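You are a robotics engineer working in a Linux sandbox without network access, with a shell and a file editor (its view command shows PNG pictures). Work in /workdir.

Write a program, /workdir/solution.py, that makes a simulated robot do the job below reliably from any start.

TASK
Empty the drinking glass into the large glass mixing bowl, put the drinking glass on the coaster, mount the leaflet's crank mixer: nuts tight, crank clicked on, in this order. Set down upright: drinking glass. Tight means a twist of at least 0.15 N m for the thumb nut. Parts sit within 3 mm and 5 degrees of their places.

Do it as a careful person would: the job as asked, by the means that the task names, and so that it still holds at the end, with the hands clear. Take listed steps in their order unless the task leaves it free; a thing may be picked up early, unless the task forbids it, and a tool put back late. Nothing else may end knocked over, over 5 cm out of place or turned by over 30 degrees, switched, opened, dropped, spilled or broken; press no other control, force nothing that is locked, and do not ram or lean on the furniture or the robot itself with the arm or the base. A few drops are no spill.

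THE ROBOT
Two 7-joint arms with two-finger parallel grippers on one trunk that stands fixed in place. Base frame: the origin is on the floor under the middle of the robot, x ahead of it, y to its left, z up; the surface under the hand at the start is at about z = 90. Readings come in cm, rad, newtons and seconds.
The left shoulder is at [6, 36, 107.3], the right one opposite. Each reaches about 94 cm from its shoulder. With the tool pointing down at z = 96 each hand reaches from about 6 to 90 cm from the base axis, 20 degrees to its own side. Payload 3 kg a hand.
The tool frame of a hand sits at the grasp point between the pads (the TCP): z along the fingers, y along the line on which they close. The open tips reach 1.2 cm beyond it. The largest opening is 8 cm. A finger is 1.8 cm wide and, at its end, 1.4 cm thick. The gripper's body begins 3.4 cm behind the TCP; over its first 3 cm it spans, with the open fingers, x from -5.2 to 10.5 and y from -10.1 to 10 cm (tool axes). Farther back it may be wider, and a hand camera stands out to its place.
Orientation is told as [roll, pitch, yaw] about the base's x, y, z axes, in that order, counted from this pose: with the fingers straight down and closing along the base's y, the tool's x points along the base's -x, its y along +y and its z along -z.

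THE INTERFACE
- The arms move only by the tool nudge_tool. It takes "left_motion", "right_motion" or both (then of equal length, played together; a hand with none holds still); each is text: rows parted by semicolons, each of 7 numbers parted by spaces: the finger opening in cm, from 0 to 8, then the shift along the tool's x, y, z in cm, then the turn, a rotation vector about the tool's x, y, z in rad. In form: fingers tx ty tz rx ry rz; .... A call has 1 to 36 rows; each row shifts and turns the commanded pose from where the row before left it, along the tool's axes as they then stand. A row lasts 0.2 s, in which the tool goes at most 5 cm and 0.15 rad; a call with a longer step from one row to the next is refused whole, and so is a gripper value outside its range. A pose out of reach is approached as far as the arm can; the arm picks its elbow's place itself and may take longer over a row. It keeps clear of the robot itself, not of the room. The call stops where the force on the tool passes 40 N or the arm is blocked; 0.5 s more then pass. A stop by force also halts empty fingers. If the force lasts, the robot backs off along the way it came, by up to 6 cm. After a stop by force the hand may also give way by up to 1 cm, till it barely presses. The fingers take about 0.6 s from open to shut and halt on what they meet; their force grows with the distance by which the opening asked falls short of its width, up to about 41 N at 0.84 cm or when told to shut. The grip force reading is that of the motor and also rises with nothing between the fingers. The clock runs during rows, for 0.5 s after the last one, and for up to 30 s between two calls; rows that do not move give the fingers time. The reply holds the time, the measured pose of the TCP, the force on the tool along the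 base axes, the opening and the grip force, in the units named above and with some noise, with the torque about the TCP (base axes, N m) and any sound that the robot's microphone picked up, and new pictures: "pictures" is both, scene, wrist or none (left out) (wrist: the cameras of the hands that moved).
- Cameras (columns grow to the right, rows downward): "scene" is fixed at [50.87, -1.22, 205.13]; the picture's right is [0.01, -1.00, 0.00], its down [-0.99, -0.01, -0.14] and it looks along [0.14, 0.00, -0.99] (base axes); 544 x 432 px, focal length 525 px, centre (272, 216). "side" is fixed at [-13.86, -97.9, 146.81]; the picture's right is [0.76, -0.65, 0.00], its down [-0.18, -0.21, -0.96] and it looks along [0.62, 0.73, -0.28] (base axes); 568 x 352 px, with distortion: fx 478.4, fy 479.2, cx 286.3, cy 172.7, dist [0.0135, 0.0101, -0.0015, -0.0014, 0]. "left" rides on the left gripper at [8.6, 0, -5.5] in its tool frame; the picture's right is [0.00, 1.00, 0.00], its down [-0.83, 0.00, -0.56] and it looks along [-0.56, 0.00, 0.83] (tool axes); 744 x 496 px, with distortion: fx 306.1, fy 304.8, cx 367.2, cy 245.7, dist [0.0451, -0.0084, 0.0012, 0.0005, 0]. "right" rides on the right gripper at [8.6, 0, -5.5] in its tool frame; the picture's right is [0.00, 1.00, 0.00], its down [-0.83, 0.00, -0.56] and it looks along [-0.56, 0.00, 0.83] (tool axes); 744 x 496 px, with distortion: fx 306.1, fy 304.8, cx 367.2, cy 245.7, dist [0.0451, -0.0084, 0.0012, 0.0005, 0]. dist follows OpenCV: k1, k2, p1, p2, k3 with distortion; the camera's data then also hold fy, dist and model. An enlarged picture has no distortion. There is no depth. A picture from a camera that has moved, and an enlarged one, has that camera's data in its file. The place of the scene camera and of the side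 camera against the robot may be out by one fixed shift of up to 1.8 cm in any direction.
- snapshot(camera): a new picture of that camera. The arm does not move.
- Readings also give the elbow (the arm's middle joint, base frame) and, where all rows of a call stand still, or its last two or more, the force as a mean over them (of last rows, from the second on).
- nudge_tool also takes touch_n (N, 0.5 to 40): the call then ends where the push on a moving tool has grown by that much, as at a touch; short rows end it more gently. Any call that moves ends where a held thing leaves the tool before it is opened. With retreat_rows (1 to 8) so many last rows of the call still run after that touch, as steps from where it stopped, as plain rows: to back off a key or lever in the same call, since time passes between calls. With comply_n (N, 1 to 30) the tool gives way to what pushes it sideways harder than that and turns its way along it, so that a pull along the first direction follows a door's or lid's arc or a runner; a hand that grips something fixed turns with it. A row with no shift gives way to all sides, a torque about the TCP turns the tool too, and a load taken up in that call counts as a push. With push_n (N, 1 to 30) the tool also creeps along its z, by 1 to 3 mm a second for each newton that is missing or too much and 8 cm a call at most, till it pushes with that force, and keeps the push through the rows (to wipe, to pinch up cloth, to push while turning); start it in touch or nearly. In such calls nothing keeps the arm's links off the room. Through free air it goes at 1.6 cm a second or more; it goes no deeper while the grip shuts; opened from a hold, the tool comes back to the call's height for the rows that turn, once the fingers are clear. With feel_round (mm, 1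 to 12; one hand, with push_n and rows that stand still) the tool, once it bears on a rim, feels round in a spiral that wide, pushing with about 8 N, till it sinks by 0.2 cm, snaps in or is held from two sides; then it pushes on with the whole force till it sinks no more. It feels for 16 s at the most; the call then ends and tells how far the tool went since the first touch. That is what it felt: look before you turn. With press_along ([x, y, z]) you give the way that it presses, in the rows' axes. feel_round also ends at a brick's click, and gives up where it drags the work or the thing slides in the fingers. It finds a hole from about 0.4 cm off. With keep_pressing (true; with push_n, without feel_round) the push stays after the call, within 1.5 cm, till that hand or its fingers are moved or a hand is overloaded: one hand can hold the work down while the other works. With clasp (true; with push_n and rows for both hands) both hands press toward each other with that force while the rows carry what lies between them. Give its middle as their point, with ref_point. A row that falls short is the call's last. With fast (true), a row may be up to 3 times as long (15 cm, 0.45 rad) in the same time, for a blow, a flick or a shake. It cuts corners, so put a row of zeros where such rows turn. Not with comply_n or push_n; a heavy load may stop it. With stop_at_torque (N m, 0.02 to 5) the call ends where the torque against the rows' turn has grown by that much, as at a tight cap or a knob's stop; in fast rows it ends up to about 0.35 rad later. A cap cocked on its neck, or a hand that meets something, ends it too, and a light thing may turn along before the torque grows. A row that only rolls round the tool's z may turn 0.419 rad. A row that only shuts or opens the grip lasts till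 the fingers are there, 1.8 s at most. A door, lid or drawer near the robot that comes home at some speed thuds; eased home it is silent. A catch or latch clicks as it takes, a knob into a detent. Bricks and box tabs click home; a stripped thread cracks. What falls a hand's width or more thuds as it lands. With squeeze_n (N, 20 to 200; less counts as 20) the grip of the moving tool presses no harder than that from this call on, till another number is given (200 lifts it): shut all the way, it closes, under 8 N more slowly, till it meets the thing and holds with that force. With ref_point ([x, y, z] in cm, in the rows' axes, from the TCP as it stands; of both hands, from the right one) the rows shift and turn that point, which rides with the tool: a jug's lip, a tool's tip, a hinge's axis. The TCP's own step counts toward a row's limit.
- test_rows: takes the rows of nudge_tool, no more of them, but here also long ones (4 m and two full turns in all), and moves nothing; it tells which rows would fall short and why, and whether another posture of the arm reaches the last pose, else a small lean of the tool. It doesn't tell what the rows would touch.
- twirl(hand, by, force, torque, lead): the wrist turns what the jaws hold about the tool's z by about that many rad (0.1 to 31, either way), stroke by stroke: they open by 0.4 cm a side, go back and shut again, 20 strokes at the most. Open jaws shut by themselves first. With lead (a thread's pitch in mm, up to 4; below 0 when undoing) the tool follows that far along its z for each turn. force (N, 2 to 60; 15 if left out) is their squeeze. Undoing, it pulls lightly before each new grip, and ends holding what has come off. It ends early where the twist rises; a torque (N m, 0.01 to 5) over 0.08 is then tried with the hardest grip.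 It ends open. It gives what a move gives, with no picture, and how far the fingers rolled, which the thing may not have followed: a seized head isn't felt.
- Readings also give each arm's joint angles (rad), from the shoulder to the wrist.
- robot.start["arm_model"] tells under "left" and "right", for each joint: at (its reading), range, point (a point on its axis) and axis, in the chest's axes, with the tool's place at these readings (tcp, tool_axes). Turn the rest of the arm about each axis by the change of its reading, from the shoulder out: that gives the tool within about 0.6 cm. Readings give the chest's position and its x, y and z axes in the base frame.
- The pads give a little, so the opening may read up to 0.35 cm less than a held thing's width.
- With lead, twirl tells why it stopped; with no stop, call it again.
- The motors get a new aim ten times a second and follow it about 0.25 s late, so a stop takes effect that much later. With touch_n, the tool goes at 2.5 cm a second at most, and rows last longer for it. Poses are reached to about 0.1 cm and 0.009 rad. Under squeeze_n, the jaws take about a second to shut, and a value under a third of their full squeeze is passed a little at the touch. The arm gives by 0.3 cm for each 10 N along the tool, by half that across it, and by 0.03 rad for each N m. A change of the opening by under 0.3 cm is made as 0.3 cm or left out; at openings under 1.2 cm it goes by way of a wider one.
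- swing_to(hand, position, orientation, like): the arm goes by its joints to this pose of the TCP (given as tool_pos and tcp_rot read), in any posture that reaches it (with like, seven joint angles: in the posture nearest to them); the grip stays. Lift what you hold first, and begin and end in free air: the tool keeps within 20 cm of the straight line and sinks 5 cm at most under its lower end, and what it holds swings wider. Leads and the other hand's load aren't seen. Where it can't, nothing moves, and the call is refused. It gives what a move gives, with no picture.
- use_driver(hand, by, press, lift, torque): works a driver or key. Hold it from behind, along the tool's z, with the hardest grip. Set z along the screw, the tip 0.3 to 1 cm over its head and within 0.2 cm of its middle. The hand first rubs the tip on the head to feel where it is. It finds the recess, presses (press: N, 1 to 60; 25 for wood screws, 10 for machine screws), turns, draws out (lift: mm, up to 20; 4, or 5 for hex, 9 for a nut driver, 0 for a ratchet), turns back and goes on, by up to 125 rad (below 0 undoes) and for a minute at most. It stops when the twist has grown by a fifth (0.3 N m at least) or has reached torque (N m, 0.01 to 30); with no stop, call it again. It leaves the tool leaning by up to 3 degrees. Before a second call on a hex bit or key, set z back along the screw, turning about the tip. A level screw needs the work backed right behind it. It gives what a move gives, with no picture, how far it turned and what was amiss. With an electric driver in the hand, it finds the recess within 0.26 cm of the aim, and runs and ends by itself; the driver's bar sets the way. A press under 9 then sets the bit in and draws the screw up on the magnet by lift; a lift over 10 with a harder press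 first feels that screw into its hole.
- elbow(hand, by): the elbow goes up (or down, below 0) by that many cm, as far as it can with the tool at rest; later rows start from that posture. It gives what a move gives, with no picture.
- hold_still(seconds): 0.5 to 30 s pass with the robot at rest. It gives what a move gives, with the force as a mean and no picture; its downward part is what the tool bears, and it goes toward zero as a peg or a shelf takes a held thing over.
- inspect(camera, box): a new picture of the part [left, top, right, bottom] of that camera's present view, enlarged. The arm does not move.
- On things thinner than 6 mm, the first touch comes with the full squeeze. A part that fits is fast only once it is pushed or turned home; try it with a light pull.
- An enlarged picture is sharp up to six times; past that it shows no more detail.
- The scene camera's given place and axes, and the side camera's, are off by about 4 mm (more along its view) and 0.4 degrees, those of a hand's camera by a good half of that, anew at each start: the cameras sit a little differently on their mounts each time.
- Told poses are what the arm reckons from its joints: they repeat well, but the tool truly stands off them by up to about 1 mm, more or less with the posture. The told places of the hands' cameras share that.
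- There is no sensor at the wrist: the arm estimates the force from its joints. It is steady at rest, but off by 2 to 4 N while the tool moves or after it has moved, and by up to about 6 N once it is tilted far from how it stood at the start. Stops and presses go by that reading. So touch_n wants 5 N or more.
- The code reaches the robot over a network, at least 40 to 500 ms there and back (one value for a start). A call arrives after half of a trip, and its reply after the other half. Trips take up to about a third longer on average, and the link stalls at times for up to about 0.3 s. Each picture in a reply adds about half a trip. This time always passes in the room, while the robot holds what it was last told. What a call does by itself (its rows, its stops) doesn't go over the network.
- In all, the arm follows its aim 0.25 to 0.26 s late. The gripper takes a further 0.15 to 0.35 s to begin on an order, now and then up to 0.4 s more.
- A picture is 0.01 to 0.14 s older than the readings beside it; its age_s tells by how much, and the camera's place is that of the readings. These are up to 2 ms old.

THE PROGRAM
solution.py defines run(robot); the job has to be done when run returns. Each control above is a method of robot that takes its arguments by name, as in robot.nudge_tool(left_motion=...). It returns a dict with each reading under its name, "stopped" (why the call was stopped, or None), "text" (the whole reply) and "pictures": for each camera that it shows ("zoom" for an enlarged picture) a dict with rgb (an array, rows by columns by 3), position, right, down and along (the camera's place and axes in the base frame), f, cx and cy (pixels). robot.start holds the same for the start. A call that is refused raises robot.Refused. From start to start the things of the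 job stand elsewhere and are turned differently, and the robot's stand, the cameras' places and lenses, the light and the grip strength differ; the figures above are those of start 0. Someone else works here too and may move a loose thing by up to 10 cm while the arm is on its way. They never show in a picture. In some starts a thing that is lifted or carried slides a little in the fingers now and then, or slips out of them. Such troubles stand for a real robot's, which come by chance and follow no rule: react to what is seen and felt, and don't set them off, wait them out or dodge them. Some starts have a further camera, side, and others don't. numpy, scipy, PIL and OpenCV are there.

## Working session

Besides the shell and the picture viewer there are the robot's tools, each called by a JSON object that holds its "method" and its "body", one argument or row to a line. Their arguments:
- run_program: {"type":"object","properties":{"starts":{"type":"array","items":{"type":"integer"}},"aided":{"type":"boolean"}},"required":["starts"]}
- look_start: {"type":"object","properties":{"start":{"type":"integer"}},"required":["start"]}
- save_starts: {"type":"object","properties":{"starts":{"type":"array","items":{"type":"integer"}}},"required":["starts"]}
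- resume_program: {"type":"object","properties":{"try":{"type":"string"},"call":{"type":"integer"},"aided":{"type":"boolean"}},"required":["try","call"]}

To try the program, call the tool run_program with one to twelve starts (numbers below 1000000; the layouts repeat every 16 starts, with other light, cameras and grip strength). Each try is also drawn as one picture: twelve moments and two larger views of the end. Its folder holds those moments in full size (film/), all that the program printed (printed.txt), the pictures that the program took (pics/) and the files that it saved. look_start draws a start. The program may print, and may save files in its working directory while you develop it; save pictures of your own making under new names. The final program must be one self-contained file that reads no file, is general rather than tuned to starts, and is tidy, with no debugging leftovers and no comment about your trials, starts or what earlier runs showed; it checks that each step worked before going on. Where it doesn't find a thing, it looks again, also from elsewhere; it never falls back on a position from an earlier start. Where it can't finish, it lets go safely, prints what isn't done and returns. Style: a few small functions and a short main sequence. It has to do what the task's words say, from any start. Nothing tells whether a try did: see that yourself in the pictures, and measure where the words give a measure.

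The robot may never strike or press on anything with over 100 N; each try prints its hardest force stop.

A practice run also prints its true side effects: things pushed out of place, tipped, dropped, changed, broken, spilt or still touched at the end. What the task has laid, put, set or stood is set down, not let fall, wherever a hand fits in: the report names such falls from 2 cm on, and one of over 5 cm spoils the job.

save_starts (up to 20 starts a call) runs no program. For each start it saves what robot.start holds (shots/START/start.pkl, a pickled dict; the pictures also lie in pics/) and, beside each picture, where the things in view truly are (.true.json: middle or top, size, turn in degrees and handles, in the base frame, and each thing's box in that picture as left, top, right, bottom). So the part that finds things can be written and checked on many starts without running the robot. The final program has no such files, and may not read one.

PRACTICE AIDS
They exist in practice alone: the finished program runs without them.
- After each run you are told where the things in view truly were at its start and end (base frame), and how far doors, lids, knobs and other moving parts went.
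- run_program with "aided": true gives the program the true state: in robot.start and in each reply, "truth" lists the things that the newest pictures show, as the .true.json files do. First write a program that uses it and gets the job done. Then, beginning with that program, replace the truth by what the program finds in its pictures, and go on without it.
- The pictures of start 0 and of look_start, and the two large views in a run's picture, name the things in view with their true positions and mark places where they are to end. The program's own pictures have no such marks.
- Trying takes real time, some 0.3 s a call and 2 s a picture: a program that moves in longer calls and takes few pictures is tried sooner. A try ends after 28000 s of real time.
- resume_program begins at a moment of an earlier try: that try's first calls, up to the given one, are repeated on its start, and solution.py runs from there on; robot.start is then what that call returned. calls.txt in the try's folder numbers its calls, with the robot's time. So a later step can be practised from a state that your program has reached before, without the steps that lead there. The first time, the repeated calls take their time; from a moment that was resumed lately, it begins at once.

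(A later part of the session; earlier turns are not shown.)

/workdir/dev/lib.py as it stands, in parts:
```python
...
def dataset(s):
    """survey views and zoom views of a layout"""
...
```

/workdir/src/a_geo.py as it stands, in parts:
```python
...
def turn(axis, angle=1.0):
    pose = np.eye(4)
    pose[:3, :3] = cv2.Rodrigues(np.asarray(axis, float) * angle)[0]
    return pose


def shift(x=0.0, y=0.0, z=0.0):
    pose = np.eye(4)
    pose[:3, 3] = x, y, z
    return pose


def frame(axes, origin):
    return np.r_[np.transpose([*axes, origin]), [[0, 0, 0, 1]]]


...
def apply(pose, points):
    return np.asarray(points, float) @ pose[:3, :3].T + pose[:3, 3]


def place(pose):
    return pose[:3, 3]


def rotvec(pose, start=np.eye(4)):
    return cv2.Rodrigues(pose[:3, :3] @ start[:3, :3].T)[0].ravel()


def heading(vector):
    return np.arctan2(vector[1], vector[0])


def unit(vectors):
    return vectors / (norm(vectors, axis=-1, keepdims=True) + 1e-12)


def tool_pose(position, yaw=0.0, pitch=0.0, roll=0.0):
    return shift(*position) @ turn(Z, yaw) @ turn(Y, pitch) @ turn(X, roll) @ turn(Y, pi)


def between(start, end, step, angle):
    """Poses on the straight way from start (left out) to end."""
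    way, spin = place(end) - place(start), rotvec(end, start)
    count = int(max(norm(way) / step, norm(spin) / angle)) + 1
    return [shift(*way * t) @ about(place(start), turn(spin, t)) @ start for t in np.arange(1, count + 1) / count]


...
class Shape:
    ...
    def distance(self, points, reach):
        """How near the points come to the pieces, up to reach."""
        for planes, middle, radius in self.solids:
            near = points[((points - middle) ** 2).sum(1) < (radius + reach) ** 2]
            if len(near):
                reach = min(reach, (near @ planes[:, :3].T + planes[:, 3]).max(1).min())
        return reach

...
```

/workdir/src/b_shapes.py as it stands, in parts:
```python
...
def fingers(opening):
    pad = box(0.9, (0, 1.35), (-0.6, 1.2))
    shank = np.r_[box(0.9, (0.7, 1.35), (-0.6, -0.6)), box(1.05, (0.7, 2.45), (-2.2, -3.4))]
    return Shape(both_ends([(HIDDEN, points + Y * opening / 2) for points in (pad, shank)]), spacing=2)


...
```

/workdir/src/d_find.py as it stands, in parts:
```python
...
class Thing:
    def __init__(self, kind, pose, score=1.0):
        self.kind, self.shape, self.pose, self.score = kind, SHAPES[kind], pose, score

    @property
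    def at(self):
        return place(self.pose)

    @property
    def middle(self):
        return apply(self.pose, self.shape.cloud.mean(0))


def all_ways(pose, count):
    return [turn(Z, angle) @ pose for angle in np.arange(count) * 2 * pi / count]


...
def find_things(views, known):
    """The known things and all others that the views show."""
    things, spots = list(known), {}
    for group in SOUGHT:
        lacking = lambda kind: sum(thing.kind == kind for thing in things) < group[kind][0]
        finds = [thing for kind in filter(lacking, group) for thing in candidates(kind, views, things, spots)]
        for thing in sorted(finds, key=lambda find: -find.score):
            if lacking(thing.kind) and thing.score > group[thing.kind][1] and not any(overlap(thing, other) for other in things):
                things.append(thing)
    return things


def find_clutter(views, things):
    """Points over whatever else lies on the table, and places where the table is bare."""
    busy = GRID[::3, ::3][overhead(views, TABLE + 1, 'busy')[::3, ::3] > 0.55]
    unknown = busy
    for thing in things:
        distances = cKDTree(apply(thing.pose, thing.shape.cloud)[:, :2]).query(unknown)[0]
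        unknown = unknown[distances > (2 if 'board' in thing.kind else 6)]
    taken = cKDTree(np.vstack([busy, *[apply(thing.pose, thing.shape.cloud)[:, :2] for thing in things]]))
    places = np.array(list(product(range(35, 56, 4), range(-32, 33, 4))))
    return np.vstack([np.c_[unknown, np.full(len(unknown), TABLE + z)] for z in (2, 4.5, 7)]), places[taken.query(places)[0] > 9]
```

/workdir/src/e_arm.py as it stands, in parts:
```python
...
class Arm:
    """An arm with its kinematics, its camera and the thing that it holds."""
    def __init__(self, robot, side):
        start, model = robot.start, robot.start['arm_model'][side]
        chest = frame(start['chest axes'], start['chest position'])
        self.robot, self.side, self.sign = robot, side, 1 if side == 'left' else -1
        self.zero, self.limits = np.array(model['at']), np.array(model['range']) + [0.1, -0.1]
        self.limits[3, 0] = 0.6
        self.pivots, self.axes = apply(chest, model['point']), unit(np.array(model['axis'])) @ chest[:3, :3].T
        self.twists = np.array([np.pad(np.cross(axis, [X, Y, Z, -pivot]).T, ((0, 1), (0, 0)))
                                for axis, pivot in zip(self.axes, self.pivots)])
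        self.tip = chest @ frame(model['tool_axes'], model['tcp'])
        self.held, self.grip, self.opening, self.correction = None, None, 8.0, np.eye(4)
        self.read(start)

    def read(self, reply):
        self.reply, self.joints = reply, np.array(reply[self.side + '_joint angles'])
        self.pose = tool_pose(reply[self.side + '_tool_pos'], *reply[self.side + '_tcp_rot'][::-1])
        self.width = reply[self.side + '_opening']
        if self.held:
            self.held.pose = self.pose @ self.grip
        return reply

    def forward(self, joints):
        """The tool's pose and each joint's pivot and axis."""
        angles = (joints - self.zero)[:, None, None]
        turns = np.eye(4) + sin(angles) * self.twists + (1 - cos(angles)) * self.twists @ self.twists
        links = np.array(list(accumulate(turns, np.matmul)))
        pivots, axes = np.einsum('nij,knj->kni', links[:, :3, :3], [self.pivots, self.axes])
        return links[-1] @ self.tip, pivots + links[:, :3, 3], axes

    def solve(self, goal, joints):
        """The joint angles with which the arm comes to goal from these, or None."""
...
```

View /workdir/pics/m.png

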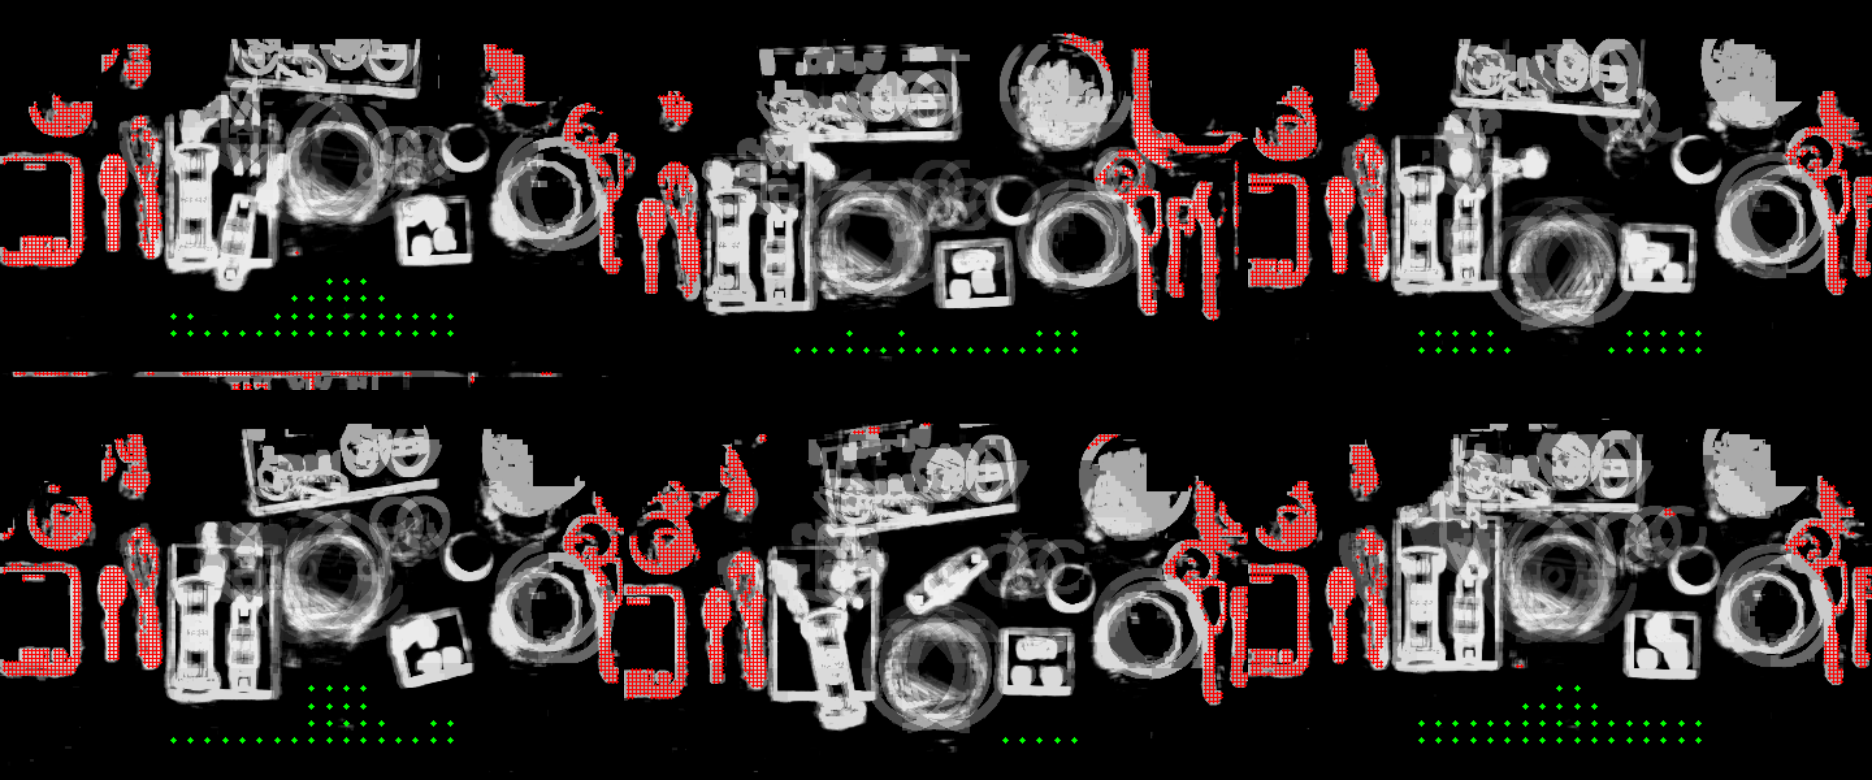

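```bash
cd /workdir; python - <<'E'
p='src/d_find.py'; s=open(p).read()
s=s.replace('''    unknown = busy
''','''    unknown = busy[cKDTree(busy).query(busy, 8)[0][:, -1] < 2]
''')
s=s.replace('''    @property
    def at(self):''','''    def settle(self, things):
        """Lets the thing rest on the table or a board, and gives a round one a level y axis."""
        points = apply(self.pose, self.shape.corners)
        heights = points[:, 2] - TABLE
        for board in [thing for thing in things if 'board' in thing.kind and 'board' not in self.kind]:
            heights -= 0.8 * (abs(apply(inv(board.pose), points)[:, :2]) < board.shape.corners.max(0)[:2]).all(1)
        if abs(heights.min()) < 0.7 and not self.hangs:
            self.pose = shift(z=-heights.min()) @ self.pose
        if self.kind == 'beater' and not self.hangs:
            self.pose = self.pose @ turn(Z, heading(-self.pose[2]))

    @property
    def hangs(self):
        return self.kind == 'beater' and self.pose[2, 2] > 0.7

    @property
    def at(self):''')
s=s.replace('''                things.append(thing)
''','''                thing.settle(things)
                things.append(thing)
''')
open(p,'w').write(s)
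E
cat > src/f_plan.py <<'E'


# ---------------------------------------------------------------- planning

# pose: of the tool in the part's frame. mounts: whether the part can be fitted from this hold.
Grasp = namedtuple('Grasp', 'pose width opening cost mounts aside')
# poses: those that a part may take in the frame of the base. depth: how far above them it hovers first.
Seat = namedtuple('Seat', 'base poses depth')
Plan = namedtuple('Plan', 'arm grasp way entry')
ALL_ROUND = range(0, 360, 15)
REACH = 80.5


def either_side(middle, *offsets):
    return sorted({sign * middle + side * offset for offset in (0, *offsets) for sign in (1, -1) for side in (1, -1)})


def grasps(point, width, spins, leans, skews=(0,), backs=(0,), cost=0.0, mounts=False, spare=1.6, aside=0.0):
    """Ways to close on a point of a part. The hand is spun about the part's z, skewed about x,
    leans about its line of closing (degrees) and stands back along its fingers."""
    spins, skews, leans = [[(turn(axis, radians(angle)), angle) for angle in angles]
                           for axis, angles in ((Z, spins), (X, skews), (Y, leans))]
    centre, tips = shift(*point), [turn(Y, pi) @ shift(z=-back) for back in backs]
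    return [Grasp(centre @ spun @ skewed @ leaning @ tip, width, min(width + spare, 8),
                  cost + min(abs(skew), abs(skew - 90)) / 60 + (tip[2, 3] - backs[0]) / 2 + mounts * abs(lean) / 100, mounts, aside)
            for (spun, _), (skewed, skew), (leaning, lean), tip in product(spins, skews, leans, tips)]


@lru_cache
def grasps_of(kind):
    level, across = [angle + 90 for angle in either_side(90, 10, 20)], either_side(90, *range(7, 57, 7))
    if kind == 'glass':
        return sum([grasps((0, 0, 8.1), 7.8, ALL_ROUND, (0, 6, 12), mounts=True, aside=side) for side in (3.1, -3.1)], [])
    if kind == 'bridge':
        return sum([grasps((x, 0, -0.1), 4.8, (0, 180), either_side(0, 20), cost=abs(x) / 8, mounts=True, spare=2.2)
                    for x in (0, 5, -5)], [])
    if kind == 'gearbox':
        return (grasps((0, 0, 2.1), 4, (0, 180), either_side(0, 15), mounts=True, spare=2)
                + grasps((0, 0, 4.7), 1, ALL_ROUND, either_side(0, 20), cost=0.5, mounts=True))
    if kind == 'nut':
        return (grasps((0, 0, 1.45), 2.65, range(0, 360, 10), [0], mounts=True, spare=1.3)
                + grasps((0, 0, 1.1), 2.65, ALL_ROUND, either_side(20, 10), backs=[0.6], spare=1.3))
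    if kind == 'crank':
        return (grasps((0, 0, 1.5), 2.2, (0, 180), [0], mounts=True)
                + grasps((5.6, 0, 3.6), 2.35, either_side(90, 10, 20), either_side(75, 8, 16, 24, 32), backs=(0.3, 0.6))
                + sum([grasps(point, width, (90, -90), across, (80, 90, 100), (0.3, 0.6), 0.3)
                       for point, width in (((2.9, 0, 0.55), 1.1), ((0, 0, 0.95), 1.9), ((5.6, 0, 2.3), 4.6))], []))
    return (sum([grasps((0, 0, z), 1.4, ALL_ROUND, either_side(lean), backs=[0.3 * (lean > 0)], mounts=True)
                 for lean, z in ((0, 1.95), (10, 1.8), (20, 1.85), (40, 1.8), (55, 1.7), (65, 1.65), (72, 1.6))], [])
            + grasps((0, 0, 0.1), 3.7, level, across, either_side(0, 10, 20), (0.2, 0.7), 0.1, spare=1.3)
            + grasps((0, 0, 1.5), 1.4, level, across, either_side(0, 12), [0.6], 0.5)
            + grasps((0, 0, -2.65), 0.5, level, either_side(90, 7, 14), either_side(0, 12), [0.6], 0.4, spare=2)
            + grasps((0, 0, -0.5), 1.8, (0, 180), across, range(69, 112, 7), [2.0], 0.7, spare=1.4)
            + sum([grasps((0, 0, z), 2.8, level, across, either_side(0, 9, 18, 27, 36, 45), (0.4, 0.8), 0.3, spare=2)
                   for z in (-6.9, -8)], []))


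class Room:
    """Points on all that is in the way, and the test of moves against them."""

    def __init__(self, things, clutter):
        self.points = np.vstack([clutter, *[apply(thing.pose, thing.shape.cloud) for thing in things]])
        self.tree = cKDTree(self.points)
        self.ceiling = 2 + max(apply(thing.pose, thing.shape.corners)[:, 2].max() for thing in things if thing.kind != 'leaflet')

    def gap(self, shape, pose):
        corners = apply(pose, shape.corners)
        low, high = corners.min(0), corners.max(0)
        if low[2] < TABLE:
            return -1
        near = self.points[self.tree.query_ball_point((low + high) / 2, norm(high - low) / 2 + 1)]
        return shape.distance(apply(inv(pose), near[near[:, 2] > low[2] - 2]), min(1.5, low[2] - TABLE))

    def hand_gap(self, tool, opening):
        return self.gap(PALM, tool) if self.gap(fingers(opening), tool) > 0.14 else -1

    def arm_gap(self, arm, joints):
        tool, pivots, _ = arm.forward(joints)
        balls = np.r_[[apply(tool, -21 * Z)], np.linspace(pivots[5], pivots[3], 6)]
        return np.minimum(self.tree.query(balls)[0], balls[:, 2] - TABLE).min() - 6.5

    def trace(self, arm, joints, way, opening, load=None, least=0.25):
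        """The joint angles at the end of a way of tool poses, or None if it is blocked or out of reach.

        load: the shape of what is held and its pose in the hand."""
        legs = [between(*pair, 1.8, 0.12) for pair in zip(way, way[1:])]
        for pose in [pose for leg in legs for pose in leg[::-3][::-1]]:
            joints = arm.solve(pose, joints)
            if joints is None or joints[5] < 0.2 or self.arm_gap(arm, joints) < 0:
                return None
        for pose in sum(legs, [])[::-1]:
            if self.hand_gap(pose, opening) < least or load and self.gap(load[0], pose @ load[1]) < 0.1:
                return None
        return joints

    def raised(self, arm, tool, load=None):
        """The pose above tool at which the hand and its load pass over everything, drawn in to be in reach."""
        corners = np.vstack([PALM.corners, 1.5 * Z, *([apply(load[1], load[0].corners)] if load else [])])
        tool = shift(z=max(0, self.ceiling - apply(tool, corners)[:, 2].min())) @ tool
        inward = unit((arm.pivots[0] - place(tool)) * [1, 1, 0])
        return shift(*inward * max(0, arm.stretch(tool) - 79) * 1.15) @ tool

    def route(self, arm, joints, start, end, opening, load=None, least=0.25):
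        """A way over the top from one tool pose to another and the joint angles at its end, or None."""
        first, last = self.raised(arm, start, load), self.raised(arm, end, load)
        middle = (place(first) + place(last) + place(arm.park)) / 3 * [1, 1, 0] + Z * max(first[2, 3], last[2, 3])
        for yaw in (None, 0, pi / 2, -pi / 2):
            via = [] if yaw is None else [self.raised(arm, tool_pose(middle, yaw), load)]
            way = [start, first, *via, last, end]
            if (reached := self.trace(arm, joints, way, opening, load, least)) is not None:
                return way[1:], reached


def entries(tool, part_pose, grasp):
    """Ways by which the open hand may come to a grasp, as shifts of the tool."""
    along = tool[:3, 2]
    if grasp.aside:
        aside = np.cross(tool[:3, 1], -part_pose[:3, 2]) * grasp.aside
        return [[aside + 5 * Z, aside]]
    ways = [[-5 * along], [-3 * along], [-10 * along]]
    if abs(tool[2, 1]) < 0.2 and along[2] > -0.95:
        ways += [[4 * Z], [(0.5 * Z - 7 * unit(along * [1, 1, 0])), 0.5 * Z]]
    return ways


def plan_entry(room, arm, part, grasp, least):
    """The way to a hover near the part, the way on to the grasp and the joint angles there, or None."""
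    tool = part.pose @ grasp.pose
    for steps in entries(tool, part.pose, grasp):
        entry = [shift(*step) @ tool for step in steps] + [tool]
        if room.hand_gap(entry[0], grasp.opening) > least and arm.stretch(entry[0]) < REACH:
            route = room.route(arm, arm.joints, arm.pose, entry[0], grasp.opening, None, least)
            if route and (joints := room.trace(arm, route[1], entry, grasp.opening, None, least)) is not None:
                return route[0], entry, joints


def plan_lift(room, arm, joints, tool, part, grip, width, least):
    """The way up with a part, if need be first sideways, and the joint angles then, or None."""
    slides = [[1.3 * Z, (reach * cos(angle), reach * sin(angle), 1.3)] for reach in (3, 6, 10, 14) for angle in radians(ALL_ROUND)]
    for steps in [[10.5 * Z if part.hangs else 2.5 * Z], *slides]:
        lift = [shift(*step) @ tool for step in steps]
        if min(room.hand_gap(lift[-1], width), room.gap(part.shape, lift[-1] @ grip) + least - 0.1) > least:
            lift.append(room.raised(arm, lift[-1], (part.shape, grip)))
            if (reached := room.trace(arm, joints, [lift[0], *lift], width, (part.shape, grip), least)) is not None:
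                return lift, reached


def release_opening(grasp):
    return min(grasp.width + 1, 8)


def plan_delivery(room, arm, joints, start, shape, grip, grasp, seats, suits=None):
    """The seat, the part's pose on it and the way to a hover over that, or None."""
    opening, ranked = release_opening(grasp), []
    for seat in seats:
        for pose in seat.poses:
            tool = seat.base.pose @ pose @ inv(grip)
            way = [shift(z=seat.depth) @ tool, tool, *[shift(*step) @ tool for step in entries(tool, tool @ grip, grasp)[0][::-1]]]
            if max(map(arm.stretch, way)) < REACH and (gap := room.hand_gap(tool, opening)) > 0.3:
                ranked.append((norm(rotvec(tool, start)) / 3 - gap, seat, pose, way))
    for _, seat, pose, way in sorted(ranked, key=lambda choice: choice[0])[:14]:
        route = room.route(arm, joints, start, way[0], grasp.width, (shape, grip))
        if route and room.trace(arm, route[1], way, opening) is not None and (not suits or suits(seat, pose)):
            return seat, pose, route[0]


def open_grasps(room, arms, part, mounting):
    """The arms and grasps for a part that are in reach and clear of the table, handiest first."""
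    choices = [grasp for grasp in grasps_of(part.kind) if grasp.mounts >= mounting]
    tools = part.pose @ np.array([grasp.pose for grasp in choices])
    lowest = (tools[:, 2, :3] @ PALM.corners.T).min(1) + tools[:, 2, 3]
    efforts = [grasp.cost for grasp in choices] + tools[:, 2, 2] + 0.1 * tools[:, 0, 0] + abs(tools[:, 2, 1])
    ranked = []
    for arm in arms:
        stretch = norm(tools[:, :3, 3] - 21 * tools[:, :3, 2] - arm.pivots[0], axis=1)
        ranked += [(efforts[i] + max(0, stretch[i] - 60) / 40, arm, choices[i])
                   for i in np.flatnonzero((tools[:, 2, 2] < -0.3) & (lowest > TABLE + 0.3) & (stretch < REACH))]
    return [(arm, grasp) for _, arm, grasp in sorted(ranked, key=lambda choice: choice[0])]


def plan_move(room, choices, part, seats, suits=None, margins=(1.0, 0.6, 0.3)):
    """The first of the choices of arm and grasp that takes a part to one of the seats, with most room, or None."""
    gaps = {}
    for least in margins:
        tries = 0
        for arm, grasp in choices:
            if id(grasp) not in gaps:
                gaps[id(grasp)] = room.hand_gap(part.pose @ grasp.pose, grasp.opening)
            if gaps[id(grasp)] < least or (tries := tries + 1) > 10 and tries % 5:
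                continue
            if entry := plan_entry(room, arm, part, grasp, least):
                grip = inv(grasp.pose)
                lift = plan_lift(room, arm, entry[2], entry[1][-1], part, grip, grasp.width, least)
                if lift and plan_delivery(room, arm, lift[1], lift[0][-1], part.shape, grip, grasp, seats, suits):
                    return Plan(arm, grasp, *entry[:2])
            if tries > 80:
                break


def plan_pour(room, arm, glass, bowl):
    """The way to the bowl and the tool poses that tip the glass over it, away from the camera, or None."""
    load, tilts = (glass.shape, arm.grip), np.arange(0, 105, 4)
    lip = shift(-4.06, 0, -10.8) @ turn(Z, -heading(-arm.grip[0]))
    inward = unit((arm.pivots[0] - bowl.at) * [1, 1, 0])
    for rise, draw, swing in product((0, 1.5, 3, 4.5), (0, 2.5, 5), radians([-60, -45, -75, -30, -90, 60, 45, 75])):
        way = [shift(*bowl.at + inward * (draw + np.interp(tilt, (0, 30), (6, 0)))
                     + Z * np.interp(tilt, (0, 65), (23.5, 15 + rise))) @ turn(Z, heading(inward) + swing)
               @ turn(Y, radians(tilt)) @ lip @ inv(arm.grip) for tilt in tilts]
        if room.hand_gap(way[-1], 8) > 1 and (route := room.route(arm, arm.joints, arm.pose, way[0], 8, load)):
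            if room.trace(arm, route[1], way, 8, load, 1) is not None:
                return route[0], way
E
python - <<'E'
p='/workdir/src/e_arm.py'; s=open(p).read()
s=s.replace("        self.held, self.grip","        self.park = tool_pose((35, 45 * self.sign, 125))\n        self.held, self.grip")
open(p,'w').write(s)
E
cat > dev/pl1.py <<'E'
from lib import *
class Fake:
    def __init__(s, n): s.start = pickle.load(open(f'/workdir/shots/{n}/start.pkl', 'rb'))
def parked(n):
    arms = [Arm(Fake(n), side) for side in ('left', 'right')]
    for a in arms:
        for P in between(a.pose, a.park, 5, .2): a.joints = a.solve(P, a.joints)
        a.pose = a.park
    return arms
def scene(n):
    th = [Thing(*t) for t in pickle.load(open(f'/workdir/dev/things{n}.pkl', 'rb'))]
    for t in th: t.settle(th)
    f = f'/workdir/dev/clutter{n}.pkl'
    if not os.path.exists(f): pickle.dump(find_clutter(dataset(n)[0], th), open(f, 'wb'))
    return th, *pickle.load(open(f, 'rb'))
def gd(room, part, r):
    if not r: return 'NONE'
    g = r.grasp; T = part.pose @ g.pose
    return f"{r.arm.side[0]} w{g.width} c{g.cost:.1f} t{np.degrees(np.arccos(-T[2,2])):.0f} y{np.degrees(heading(-T[:3,0])):.0f} g{room.hand_gap(T, g.opening):.1f}"
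if __name__ == '__main__':
  for n in map(int, sys.argv[1:]):
    th, clutter, places = scene(n); arms = parked(n)
    get = lambda k: [t for t in th if t.kind == k]
    bowl = get('bowl')[0]; bridge = get('bridge')[0]; gear = get('gearbox')[0]
    table = Thing('coaster', shift(z=90)); out = []
    def do(part, seats, tag):
        t0 = time.time(); room = Room([t for t in th if t is not part], clutter)
        r = plan_move(room, open_grasps(room, arms, part, True), part, seats); txt = gd(room, part, r)
        if not r:
            spot = min(places, key=lambda p: norm(p - (38, 0)))
            rests = [shift(z=1.88) @ turn(Y, 1.5) @ shift(z=3)] if part.kind == 'beater' else [shift()]
            if part.kind == 'crank': rests.append(shift(z=-90) @ shift(*-part.at * [1, 1, 0]) @ part.pose)
            for k, rest in enumerate(rests):
                st = [Seat(table, [shift(*spot) @ P for P in all_ways(rest, 12)], 2)]
                r1 = plan_move(room, open_grasps(room, arms, part, False), part, st); txt = f'STAGE{k} ' + gd(room, part, r1)
                if r1: break
        part.pose = seats[0].base.pose @ seats[0].poses[0]
        if 'STAGE' in txt or tag in ('gear',) or time.time() - t0 > 2: out.append(f'{tag}: {txt} {time.time()-t0:.0f}s')
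    do(get('glass')[0], [Seat(get('coaster')[0], all_ways(shift(z=.6), 24), 2)], 'glass')
    do(bridge, [Seat(bowl, all_ways(turn(Z, pi / 2) @ shift(z=11.3), 2), 3)], 'bridge')
    for b, x in zip(sorted(get('beater'), key=lambda b: (not b.hangs, -b.at[1])), (HOLE, -HOLE)): do(b, [Seat(bridge, [shift(x) @ P for P in all_ways(shift(), 24)], 10.6)], 'beater')
    do(gear, [Seat(bridge, all_ways(shift(z=.65), 2), 3.2)], 'gear')
    for b, x in zip(get('nut'), (STUD, -STUD)): do(b, [Seat(gear, [shift(x) @ P for P in all_ways(shift(z=.4), 24)], 2.7)], 'nut')
    do(get('crank')[0], [Seat(gear, all_ways(shift(z=3.4), 2), 2.3)], 'crank')
    print(n, ' | '.join(out), flush=True)
E
cd dev; export OMP_NUM_THREADS=1; (timeout 560 python pl1.py 0 1 2 3 4 5 6 7 > o1.txt 2>&1 &  timeout 560 python pl1.py 8 9 10 11 12 13 14 15 > o2.txt 2>&1; wait); cat o1.txt o2.txt
```

```text
0 bridge: STAGE0 NONE 0s | beater: l w1.4 c0.4 t42 y130 g0.5 2s | beater: STAGE0 l w1.4 c0.5 t26 y159 g0.7 3s | gear: l w4 c0.1 t15 y-11 g1.5 0s | nut: STAGE0 r w2.65 c0.0 t0 y-1 g1.5 2s | crank: STAGE0 r w2.35 c0.1 t16 y19 g1.5 0s
1 bridge: STAGE0 NONE 0s | beater: STAGE0 l w3.7 c0.1 t3 y-89 g1.2 0s | beater: STAGE0 l w2.8 c0.4 t17 y-121 g1.1 0s | gear: l w1 c0.5 t1 y-30 g1.2 0s
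2 bridge: STAGE0 NONE 0s | beater: STAGE0 l w2.8 c1.2 t27 y-57 g1.1 2s | gear: l w1 c0.5 t1 y-4 g1.1 0s | crank: STAGE0 r w2.35 c0.1 t15 y-80 g1.5 0s
3 beater: STAGE0 l w2.8 c0.3 t15 y-55 g1.0 0s | beater: STAGE0 r w1.8 c0.7 t7 y-160 g1.1 1s | gear: l w4 c0.0 t0 y-0 g1.2 0s | crank: STAGE0 r w2.35 c0.1 t17 y18 g1.5 0s
4 gear: l w4 c0.1 t16 y-1 g1.2 0s | nut: l w2.65 c0.0 t0 y20 g1.5 6s | crank: STAGE0 r w2.35 c0.1 t14 y-34 g1.5 0s
5 bridge: STAGE0 NONE 0s | beater: STAGE0 l w1.8 c0.7 t49 y113 g1.3 2s | gear: l w4 c0.0 t1 y0 g1.2 0s | crank: STAGE1 r w1.1 c0.3 t30 y-90 g1.3 5s
6 bridge: STAGE0 NONE 0s | beater: STAGE0 l w2.8 c0.3 t1 y5 g1.4 0s | gear: l w4 c0.0 t1 y-1 g1.5 0s | crank: STAGE0 r w2.35 c0.0 t17 y29 g1.5 0s
7 bridge: STAGE0 NONE 0s | beater: STAGE0 l w2.8 c0.9 t10 y-118 g0.6 2s | gear: l w4 c0.0 t0 y-6 g1.5 0s
8 bridge: STAGE0 NONE 0s | beater: STAGE0 l w3.7 c0.4 t42 y118 g1.2 1s | gear: l w4 c0.0 t0 y9 g1.5 0s | crank: STAGE0 r w2.35 c0.0 t14 y-91 g0.9 2s
9 bridge: STAGE0 NONE 0s | beater: STAGE0 l w3.7 c0.5 t10 y10 g1.3 1s | gear: l w4 c0.0 t1 y0 g1.5 0s
10 bridge: STAGE0 NONE 0s | beater: STAGE0 l w1.8 c0.8 t35 y75 g1.5 2s | beater: STAGE0 NONE 3s | gear: l w4 c0.0 t1 y-0 g1.2 0s | crank: STAGE1 r w2.35 c0.0 t8 y25 g1.5 4s
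11 beater: STAGE0 l w2.8 c0.3 t14 y104 g1.5 0s | gear: l w1 c0.5 t1 y-15 g1.3 0s | crank: STAGE1 r w2.35 c0.0 t0 y-26 g1.5 4s
12 gear: l w1 c0.5 t1 y-26 g1.5 0s | crank: STAGE0 r w2.35 c0.0 t15 y-97 g1.5 0s
13 beater: STAGE0 r w2.8 c0.6 t48 y-70 g1.5 7s | gear: r w4 c0.0 t1 y-54 g1.5 0s
14 bridge: STAGE0 NONE 0s | gear: l w4 c0.0 t1 y-0 g1.3 0s | crank: STAGE1 r w2.35 c0.0 t2 y-74 g1.5 4s
15 bridge: STAGE0 NONE 0s | beater: STAGE0 l w2.8 c0.3 t12 y-46 g1.1 0s | gear: l w4 c0.0 t1 y-0 g1.4 0s
```

```bash
cd /workdir && wc -l src/*.py && cat src/a_geo.py src/b_shapes.py
```

```text
  164 src/a_geo.py
   74 src/b_shapes.py
  103 src/c_vis.py
  182 src/d_find.py
   88 src/e_arm.py
  211 src/f_plan.py
  822 total
"""Pours the glass into the bowl, sets it on the coaster and mounts the crank mixer.

Lengths are in cm and angles in rad. A pose is a 4 x 4 matrix in the base frame.
Things are found by fitting their shapes to the pictures of the hand cameras.
"""
from collections import namedtuple
from functools import lru_cache
from itertools import accumulate, product

import cv2
import numpy as np
from numpy import cos, pi, radians, sin
from numpy.linalg import inv, norm
from scipy.spatial import ConvexHull, cKDTree

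TABLE = 90.0
X, Y, Z = np.eye(3)


class Trouble(Exception):
    """A step did not work."""


# ---------------------------------------------------------------- poses

def turn(axis, angle=1.0):
    pose = np.eye(4)
    pose[:3, :3] = cv2.Rodrigues(np.asarray(axis, float) * angle)[0]
    return pose


def shift(x=0.0, y=0.0, z=0.0):
    pose = np.eye(4)
    pose[:3, 3] = x, y, z
    return pose


def frame(axes, origin):
    return np.r_[np.transpose([*axes, origin]), [[0, 0, 0, 1]]]


def about(point, pose):
    return shift(*point) @ pose @ shift(*-np.asarray(point, float))


def apply(pose, points):
    return np.asarray(points, float) @ pose[:3, :3].T + pose[:3, 3]


def place(pose):
    return pose[:3, 3]


def rotvec(pose, start=np.eye(4)):
    return cv2.Rodrigues(pose[:3, :3] @ start[:3, :3].T)[0].ravel()


def heading(vector):
    return np.arctan2(vector[1], vector[0])


def unit(vectors):
    return vectors / (norm(vectors, axis=-1, keepdims=True) + 1e-12)


def tool_pose(position, yaw=0.0, pitch=0.0, roll=0.0):
    return shift(*position) @ turn(Z, yaw) @ turn(Y, pitch) @ turn(X, roll) @ turn(Y, pi)


def between(start, end, step, angle):
    """Poses on the straight way from start (left out) to end."""
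    way, spin = place(end) - place(start), rotvec(end, start)
    count = int(max(norm(way) / step, norm(spin) / angle)) + 1
    return [shift(*way * t) @ about(place(start), turn(spin, t)) @ start for t in np.arange(1, count + 1) / count]


# ---------------------------------------------------------------- shapes

def circle(radius, z, x=0.0, y=0.0, count=24, start=0.0, end=2 * pi):
    angles = np.linspace(start, end, count, endpoint=end - start < 6)
    return np.c_[x + radius * cos(angles), y + radius * sin(angles), np.full(count, z)]


def lathe(*profile, x=0.0, y=0.0, count=24):
    return np.vstack([circle(radius, z, x, y, count) for radius, z in profile])


def box(xs, ys, zs):
    xs, ys, zs = [(-v, v) if np.isscalar(v) else v for v in (xs, ys, zs)]
    return np.array(list(product(xs, ys, zs)), float)


def hull_edges(points, spacing):
    """Face planes of a convex piece, and samples of its edges: point, tangent, both normals, length."""
    hull = ConvexHull(points)
    samples = []
    for face, corners in enumerate(hull.simplices):
        for k, other in enumerate(hull.neighbors[face]):
            first, second = hull.equations[[face, other], :3]
            if face < other and first @ second < 0.99999:
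                a, b = points[np.delete(corners, k)]
                count = int(norm(b - a) / spacing) + 1
                samples += [[*a + (b - a) * (i + 0.5) / count, *unit(b - a), *first, *second, norm(b - a) / count]
                            for i in range(count)]
    return np.unique(hull.equations.round(5), axis=0), np.array(samples)


def loop_edges(loop, normal=Z):
    """Samples of a closed line on a face."""
    sides = np.roll(loop, -1, 0) - loop
    normals = np.tile(normal, (len(loop), 2))
    return np.c_[loop + sides / 2, unit(sides), normals, norm(sides, axis=1)]


PLAIN, DARK, RED, RIM, HIDDEN = range(5)


class Shape:
    """Convex pieces and lines on them, each with its tone, and further points that are in the way."""

    def __init__(self, pieces=(), lines=(), bulk=(), spacing=0.3):
        self.solids, samples, tones, sharp = [], [np.zeros((0, 13))], [], []
        for tone, points in pieces:
            planes, edges = hull_edges(points, spacing)
            middle = points.mean(0)
            self.solids.append((planes, middle, norm(points - middle, axis=1).max()))
            samples.append(edges)
            tones += [tone] * len(edges)
            sharp += list((edges[:, 6:9] * edges[:, 9:12]).sum(1) < 0.75)
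        for tone, loop in lines:
            samples.append(loop_edges(loop))
            tones += [tone] * len(loop)
            sharp += [True] * len(loop)
        self.edges, self.tones, self.sharp = np.vstack(samples), np.array(tones), np.array(sharp, bool)
        self.corners = np.vstack([*[points for _, points in pieces], *bulk])
        cloud = np.vstack([self.edges[:, :3], *bulk])
        self.cloud = cloud[np.unique((cloud / 0.45).round(), axis=0, return_index=True)[1]]

    def distance(self, points, reach):
        """How near the points come to the pieces, up to reach."""
        for planes, middle, radius in self.solids:
            near = points[((points - middle) ** 2).sum(1) < (radius + reach) ** 2]
            if len(near):
                reach = min(reach, (near @ planes[:, :3].T + planes[:, 3]).max(1).min())
        return reach

    def hides(self, points, eye, swell=-0.03):
        """Which of the points lie behind a piece, as seen from eye."""
        hidden = np.zeros(len(points), bool)
        rays = points - eye
        for planes, middle, radius in self.solids:
            near = norm(np.cross(unit(rays), middle - eye), axis=1) < radius + 1
            slope = rays[near] @ planes[:, :3].T + 1e-9
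            meet = (swell - planes[:, 3] - planes[:, :3] @ eye) / slope
            hidden[near] |= np.where(slope < 0, meet, 0).max(1) < np.where(slope > 0, meet, 1).min(1).clip(None, 1)
        return hidden

    def outline(self, eye):
        """Indices of the edge samples seen from eye, and which of them lie on the silhouette."""
        rays = eye - self.edges[:, :3]
        first, second = (rays * self.edges[:, 6:9]).sum(1) > 0, (rays * self.edges[:, 9:12]).sum(1) > 0
        seen = np.flatnonzero(((first != second) | (first & self.sharp) | (self.tones == RIM)) & (self.tones != HIDDEN))
        seen = seen[~self.hides(self.edges[seen, :3], eye)]
        return seen, (first != second)[seen]


def both_ends(items):
    return items + [(tone, points * [-1, -1, 1]) for tone, points in items]


def arc_piece(inner, outer, low, high, start, end):
    return np.vstack([circle(r, z, count=3, start=start, end=end) for r in (inner, outer) for z in (low, high)])


def bowl_shape(radius, height):
    wall = [circle(radius * np.interp(z / height, [0, 0.15, 0.3, 0.5, 0.75, 1], [0.45, 0.62, 0.75, 0.87, 0.96, 1]), z,
                   count=120) for z in np.linspace(0, height, 14)]
    return Shape(lines=[(RIM, circle(radius - 0.2, height - 0.15, count=120))], bulk=wall)


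def board_shape(length, width, *pieces):
    top = list(product(np.arange(-length / 2, length / 2, 0.8), np.arange(-width / 2, width / 2, 0.8), [0.8]))
    return Shape([(PLAIN, box(length / 2, width / 2, (0, 0.8))), *pieces], bulk=[top], spacing=0.5)


def leaflet_shape():
    """A leaning sheet, known by its edges and by the first and the last of its pictures."""
    face = shift(-9.65) @ turn(Y, -pi / 3)
    prints = [circle(4.2, 0, 6.9, -15.1, 40), circle(4.45, 0, 0, 15.1, 40) * [0.78, 1, 1] + 19.5 * X]
    sheet = list(product(np.linspace(0, 30.6, 36), np.linspace(-21, 21, 50), [0]))
    return Shape([(PLAIN, apply(face, box((0.4, 30.6), 21, (-0.1, 0))))], [(PLAIN, apply(face, loop)) for loop in prints * 2],
                 [apply(face, sheet)], spacing=1)


STUD, HOLE = 8.2, 2.15

SHAPES = {
    'bridge': Shape(both_ends([(PLAIN, lathe((0.9, 0), (0.9, 0.6), x=STUD)),
                               (PLAIN, lathe((0.3, 0.6), (0.3, 2.65), (0.2, 2.8), x=STUD, count=12)),
                               *[(HIDDEN, arc_piece(10.4, 12.2, -2.2, -0.4, a, a + 0.18)) for a in (-0.36, -0.18, 0, 0.18)]])
                    + [(PLAIN, box(10.8, 2.4, (-1, 0)))],
                    both_ends([(PLAIN, circle(1.575, 0, HOLE, count=36))])),
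    'gearbox': Shape([(RED, box(9.6, 2, (0, 0.4))), (RED, np.r_[box(4, 2, (0.4, 2.6)), box(3.7, 1.7, (3, 3))]),
                      (PLAIN, lathe((1.1, 3), (1.1, 3.3))), (PLAIN, lathe((0.5, 3.3), (0.5, 4.55), (0.38, 4.7)))],
                     both_ends([(PLAIN, circle(0.39, 0.4, STUD, count=16))])),
    'beater': Shape([(DARK, lathe((1.88, 0), (1.88, 0.4))), (DARK, lathe((1.5, 0), (1.5, -0.85), (1.2, -1.4))),
                     (PLAIN, lathe((0.7, 0.4), (0.7, 1.85), (0.45, 2.1), count=16)),
                     (PLAIN, lathe((0.25, -1.4), (0.25, -3.85), count=12)),
                     (PLAIN, lathe((0.25, -3.85), (1.05, -5.5), (1.35, -6.9), (1.35, -8.1), (0.88, -9.2), (0.1, -9.6), count=16))]),
    'nut': Shape([(DARK, lathe((1.33, 0.35), (1.33, 1.35), (1.05, 1.6))), (HIDDEN, lathe((0.7, 0), (0.7, 0.35), count=12))],
                 [(PLAIN, circle(0.32, 1.6, count=12))]),
    'crank': Shape([(PLAIN, lathe((1.1, 0), (1.1, 1.9))), (PLAIN, box((0.85, 6.25), 0.65, (0, 1.1))),
                    (DARK, lathe((0.65, 1.1), (1.2, 3.3), (1.2, 4.05), (0.8, 4.6), x=5.6))]),
    'glass': Shape([(HIDDEN, lathe((3, 0), (4.06, 10.6)))], [(RIM, circle(3.98, 10.7, count=72))]),
    'bowl': bowl_shape(11.4, 10.3),
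    'side bowl': bowl_shape(9.9, 9.0),
    'coaster': Shape([(PLAIN, lathe((4.8, 0), (4.8, 0.6), count=48))]),
    'mixer board': board_shape(34, 23, (PLAIN, box((3.8, 15.8), (-8.4, -4), (10.7, 11.2))),
                               *[(PLAIN, box(0.27, 0.27, (0.8, 10.7)) + (9.8 + x, y - 6.2, 0))
                                 for x, y in product((-5.7, 5.7), (-1.9, 1.9))]),
    'crank board': board_shape(13, 15, *[(PLAIN, lathe((0.25, 0.8), (0.25, 1.6), x=-3.5, y=y, count=8)) for y in (-3.5, 3.5)]),
    'leaflet': leaflet_shape(),
}

PALM = Shape([(HIDDEN, points) for points in (
    np.r_[box(1.8, 9.6, (-3.4, -3.4)), box(2.1, 10.2, (-4.4, -10.7))], box((-5.2, -2), 1.6, (-8.4, -4.4)),
    box((7.3, 10.9), 1.3, (-8.6, -4.9)), np.r_[box((2, 4), 0.8, (-10.7, -9)), box((8, 9), 0.8, (-8.6, -7))],
    lathe((4.6, -9.5), (4.6, -17), count=12), box(3, 9.5, (-16, -10.7)))], spacing=2)


@lru_cache
def fingers(opening):
    pad = box(0.9, (0, 1.35), (-0.6, 1.2))
    shank = np.r_[box(0.9, (0.7, 1.35), (-0.6, -0.6)), box(1.05, (0.7, 2.45), (-2.2, -3.4))]
    return Shape(both_ends([(HIDDEN, points + Y * opening / 2) for points in (pad, shank)]), spacing=2)


OPEN_PADS = Shape(both_ends([(DARK, box(0.89, (4.01, 4.89), (-0.57, 1.19)))]), spacing=0.1)
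```

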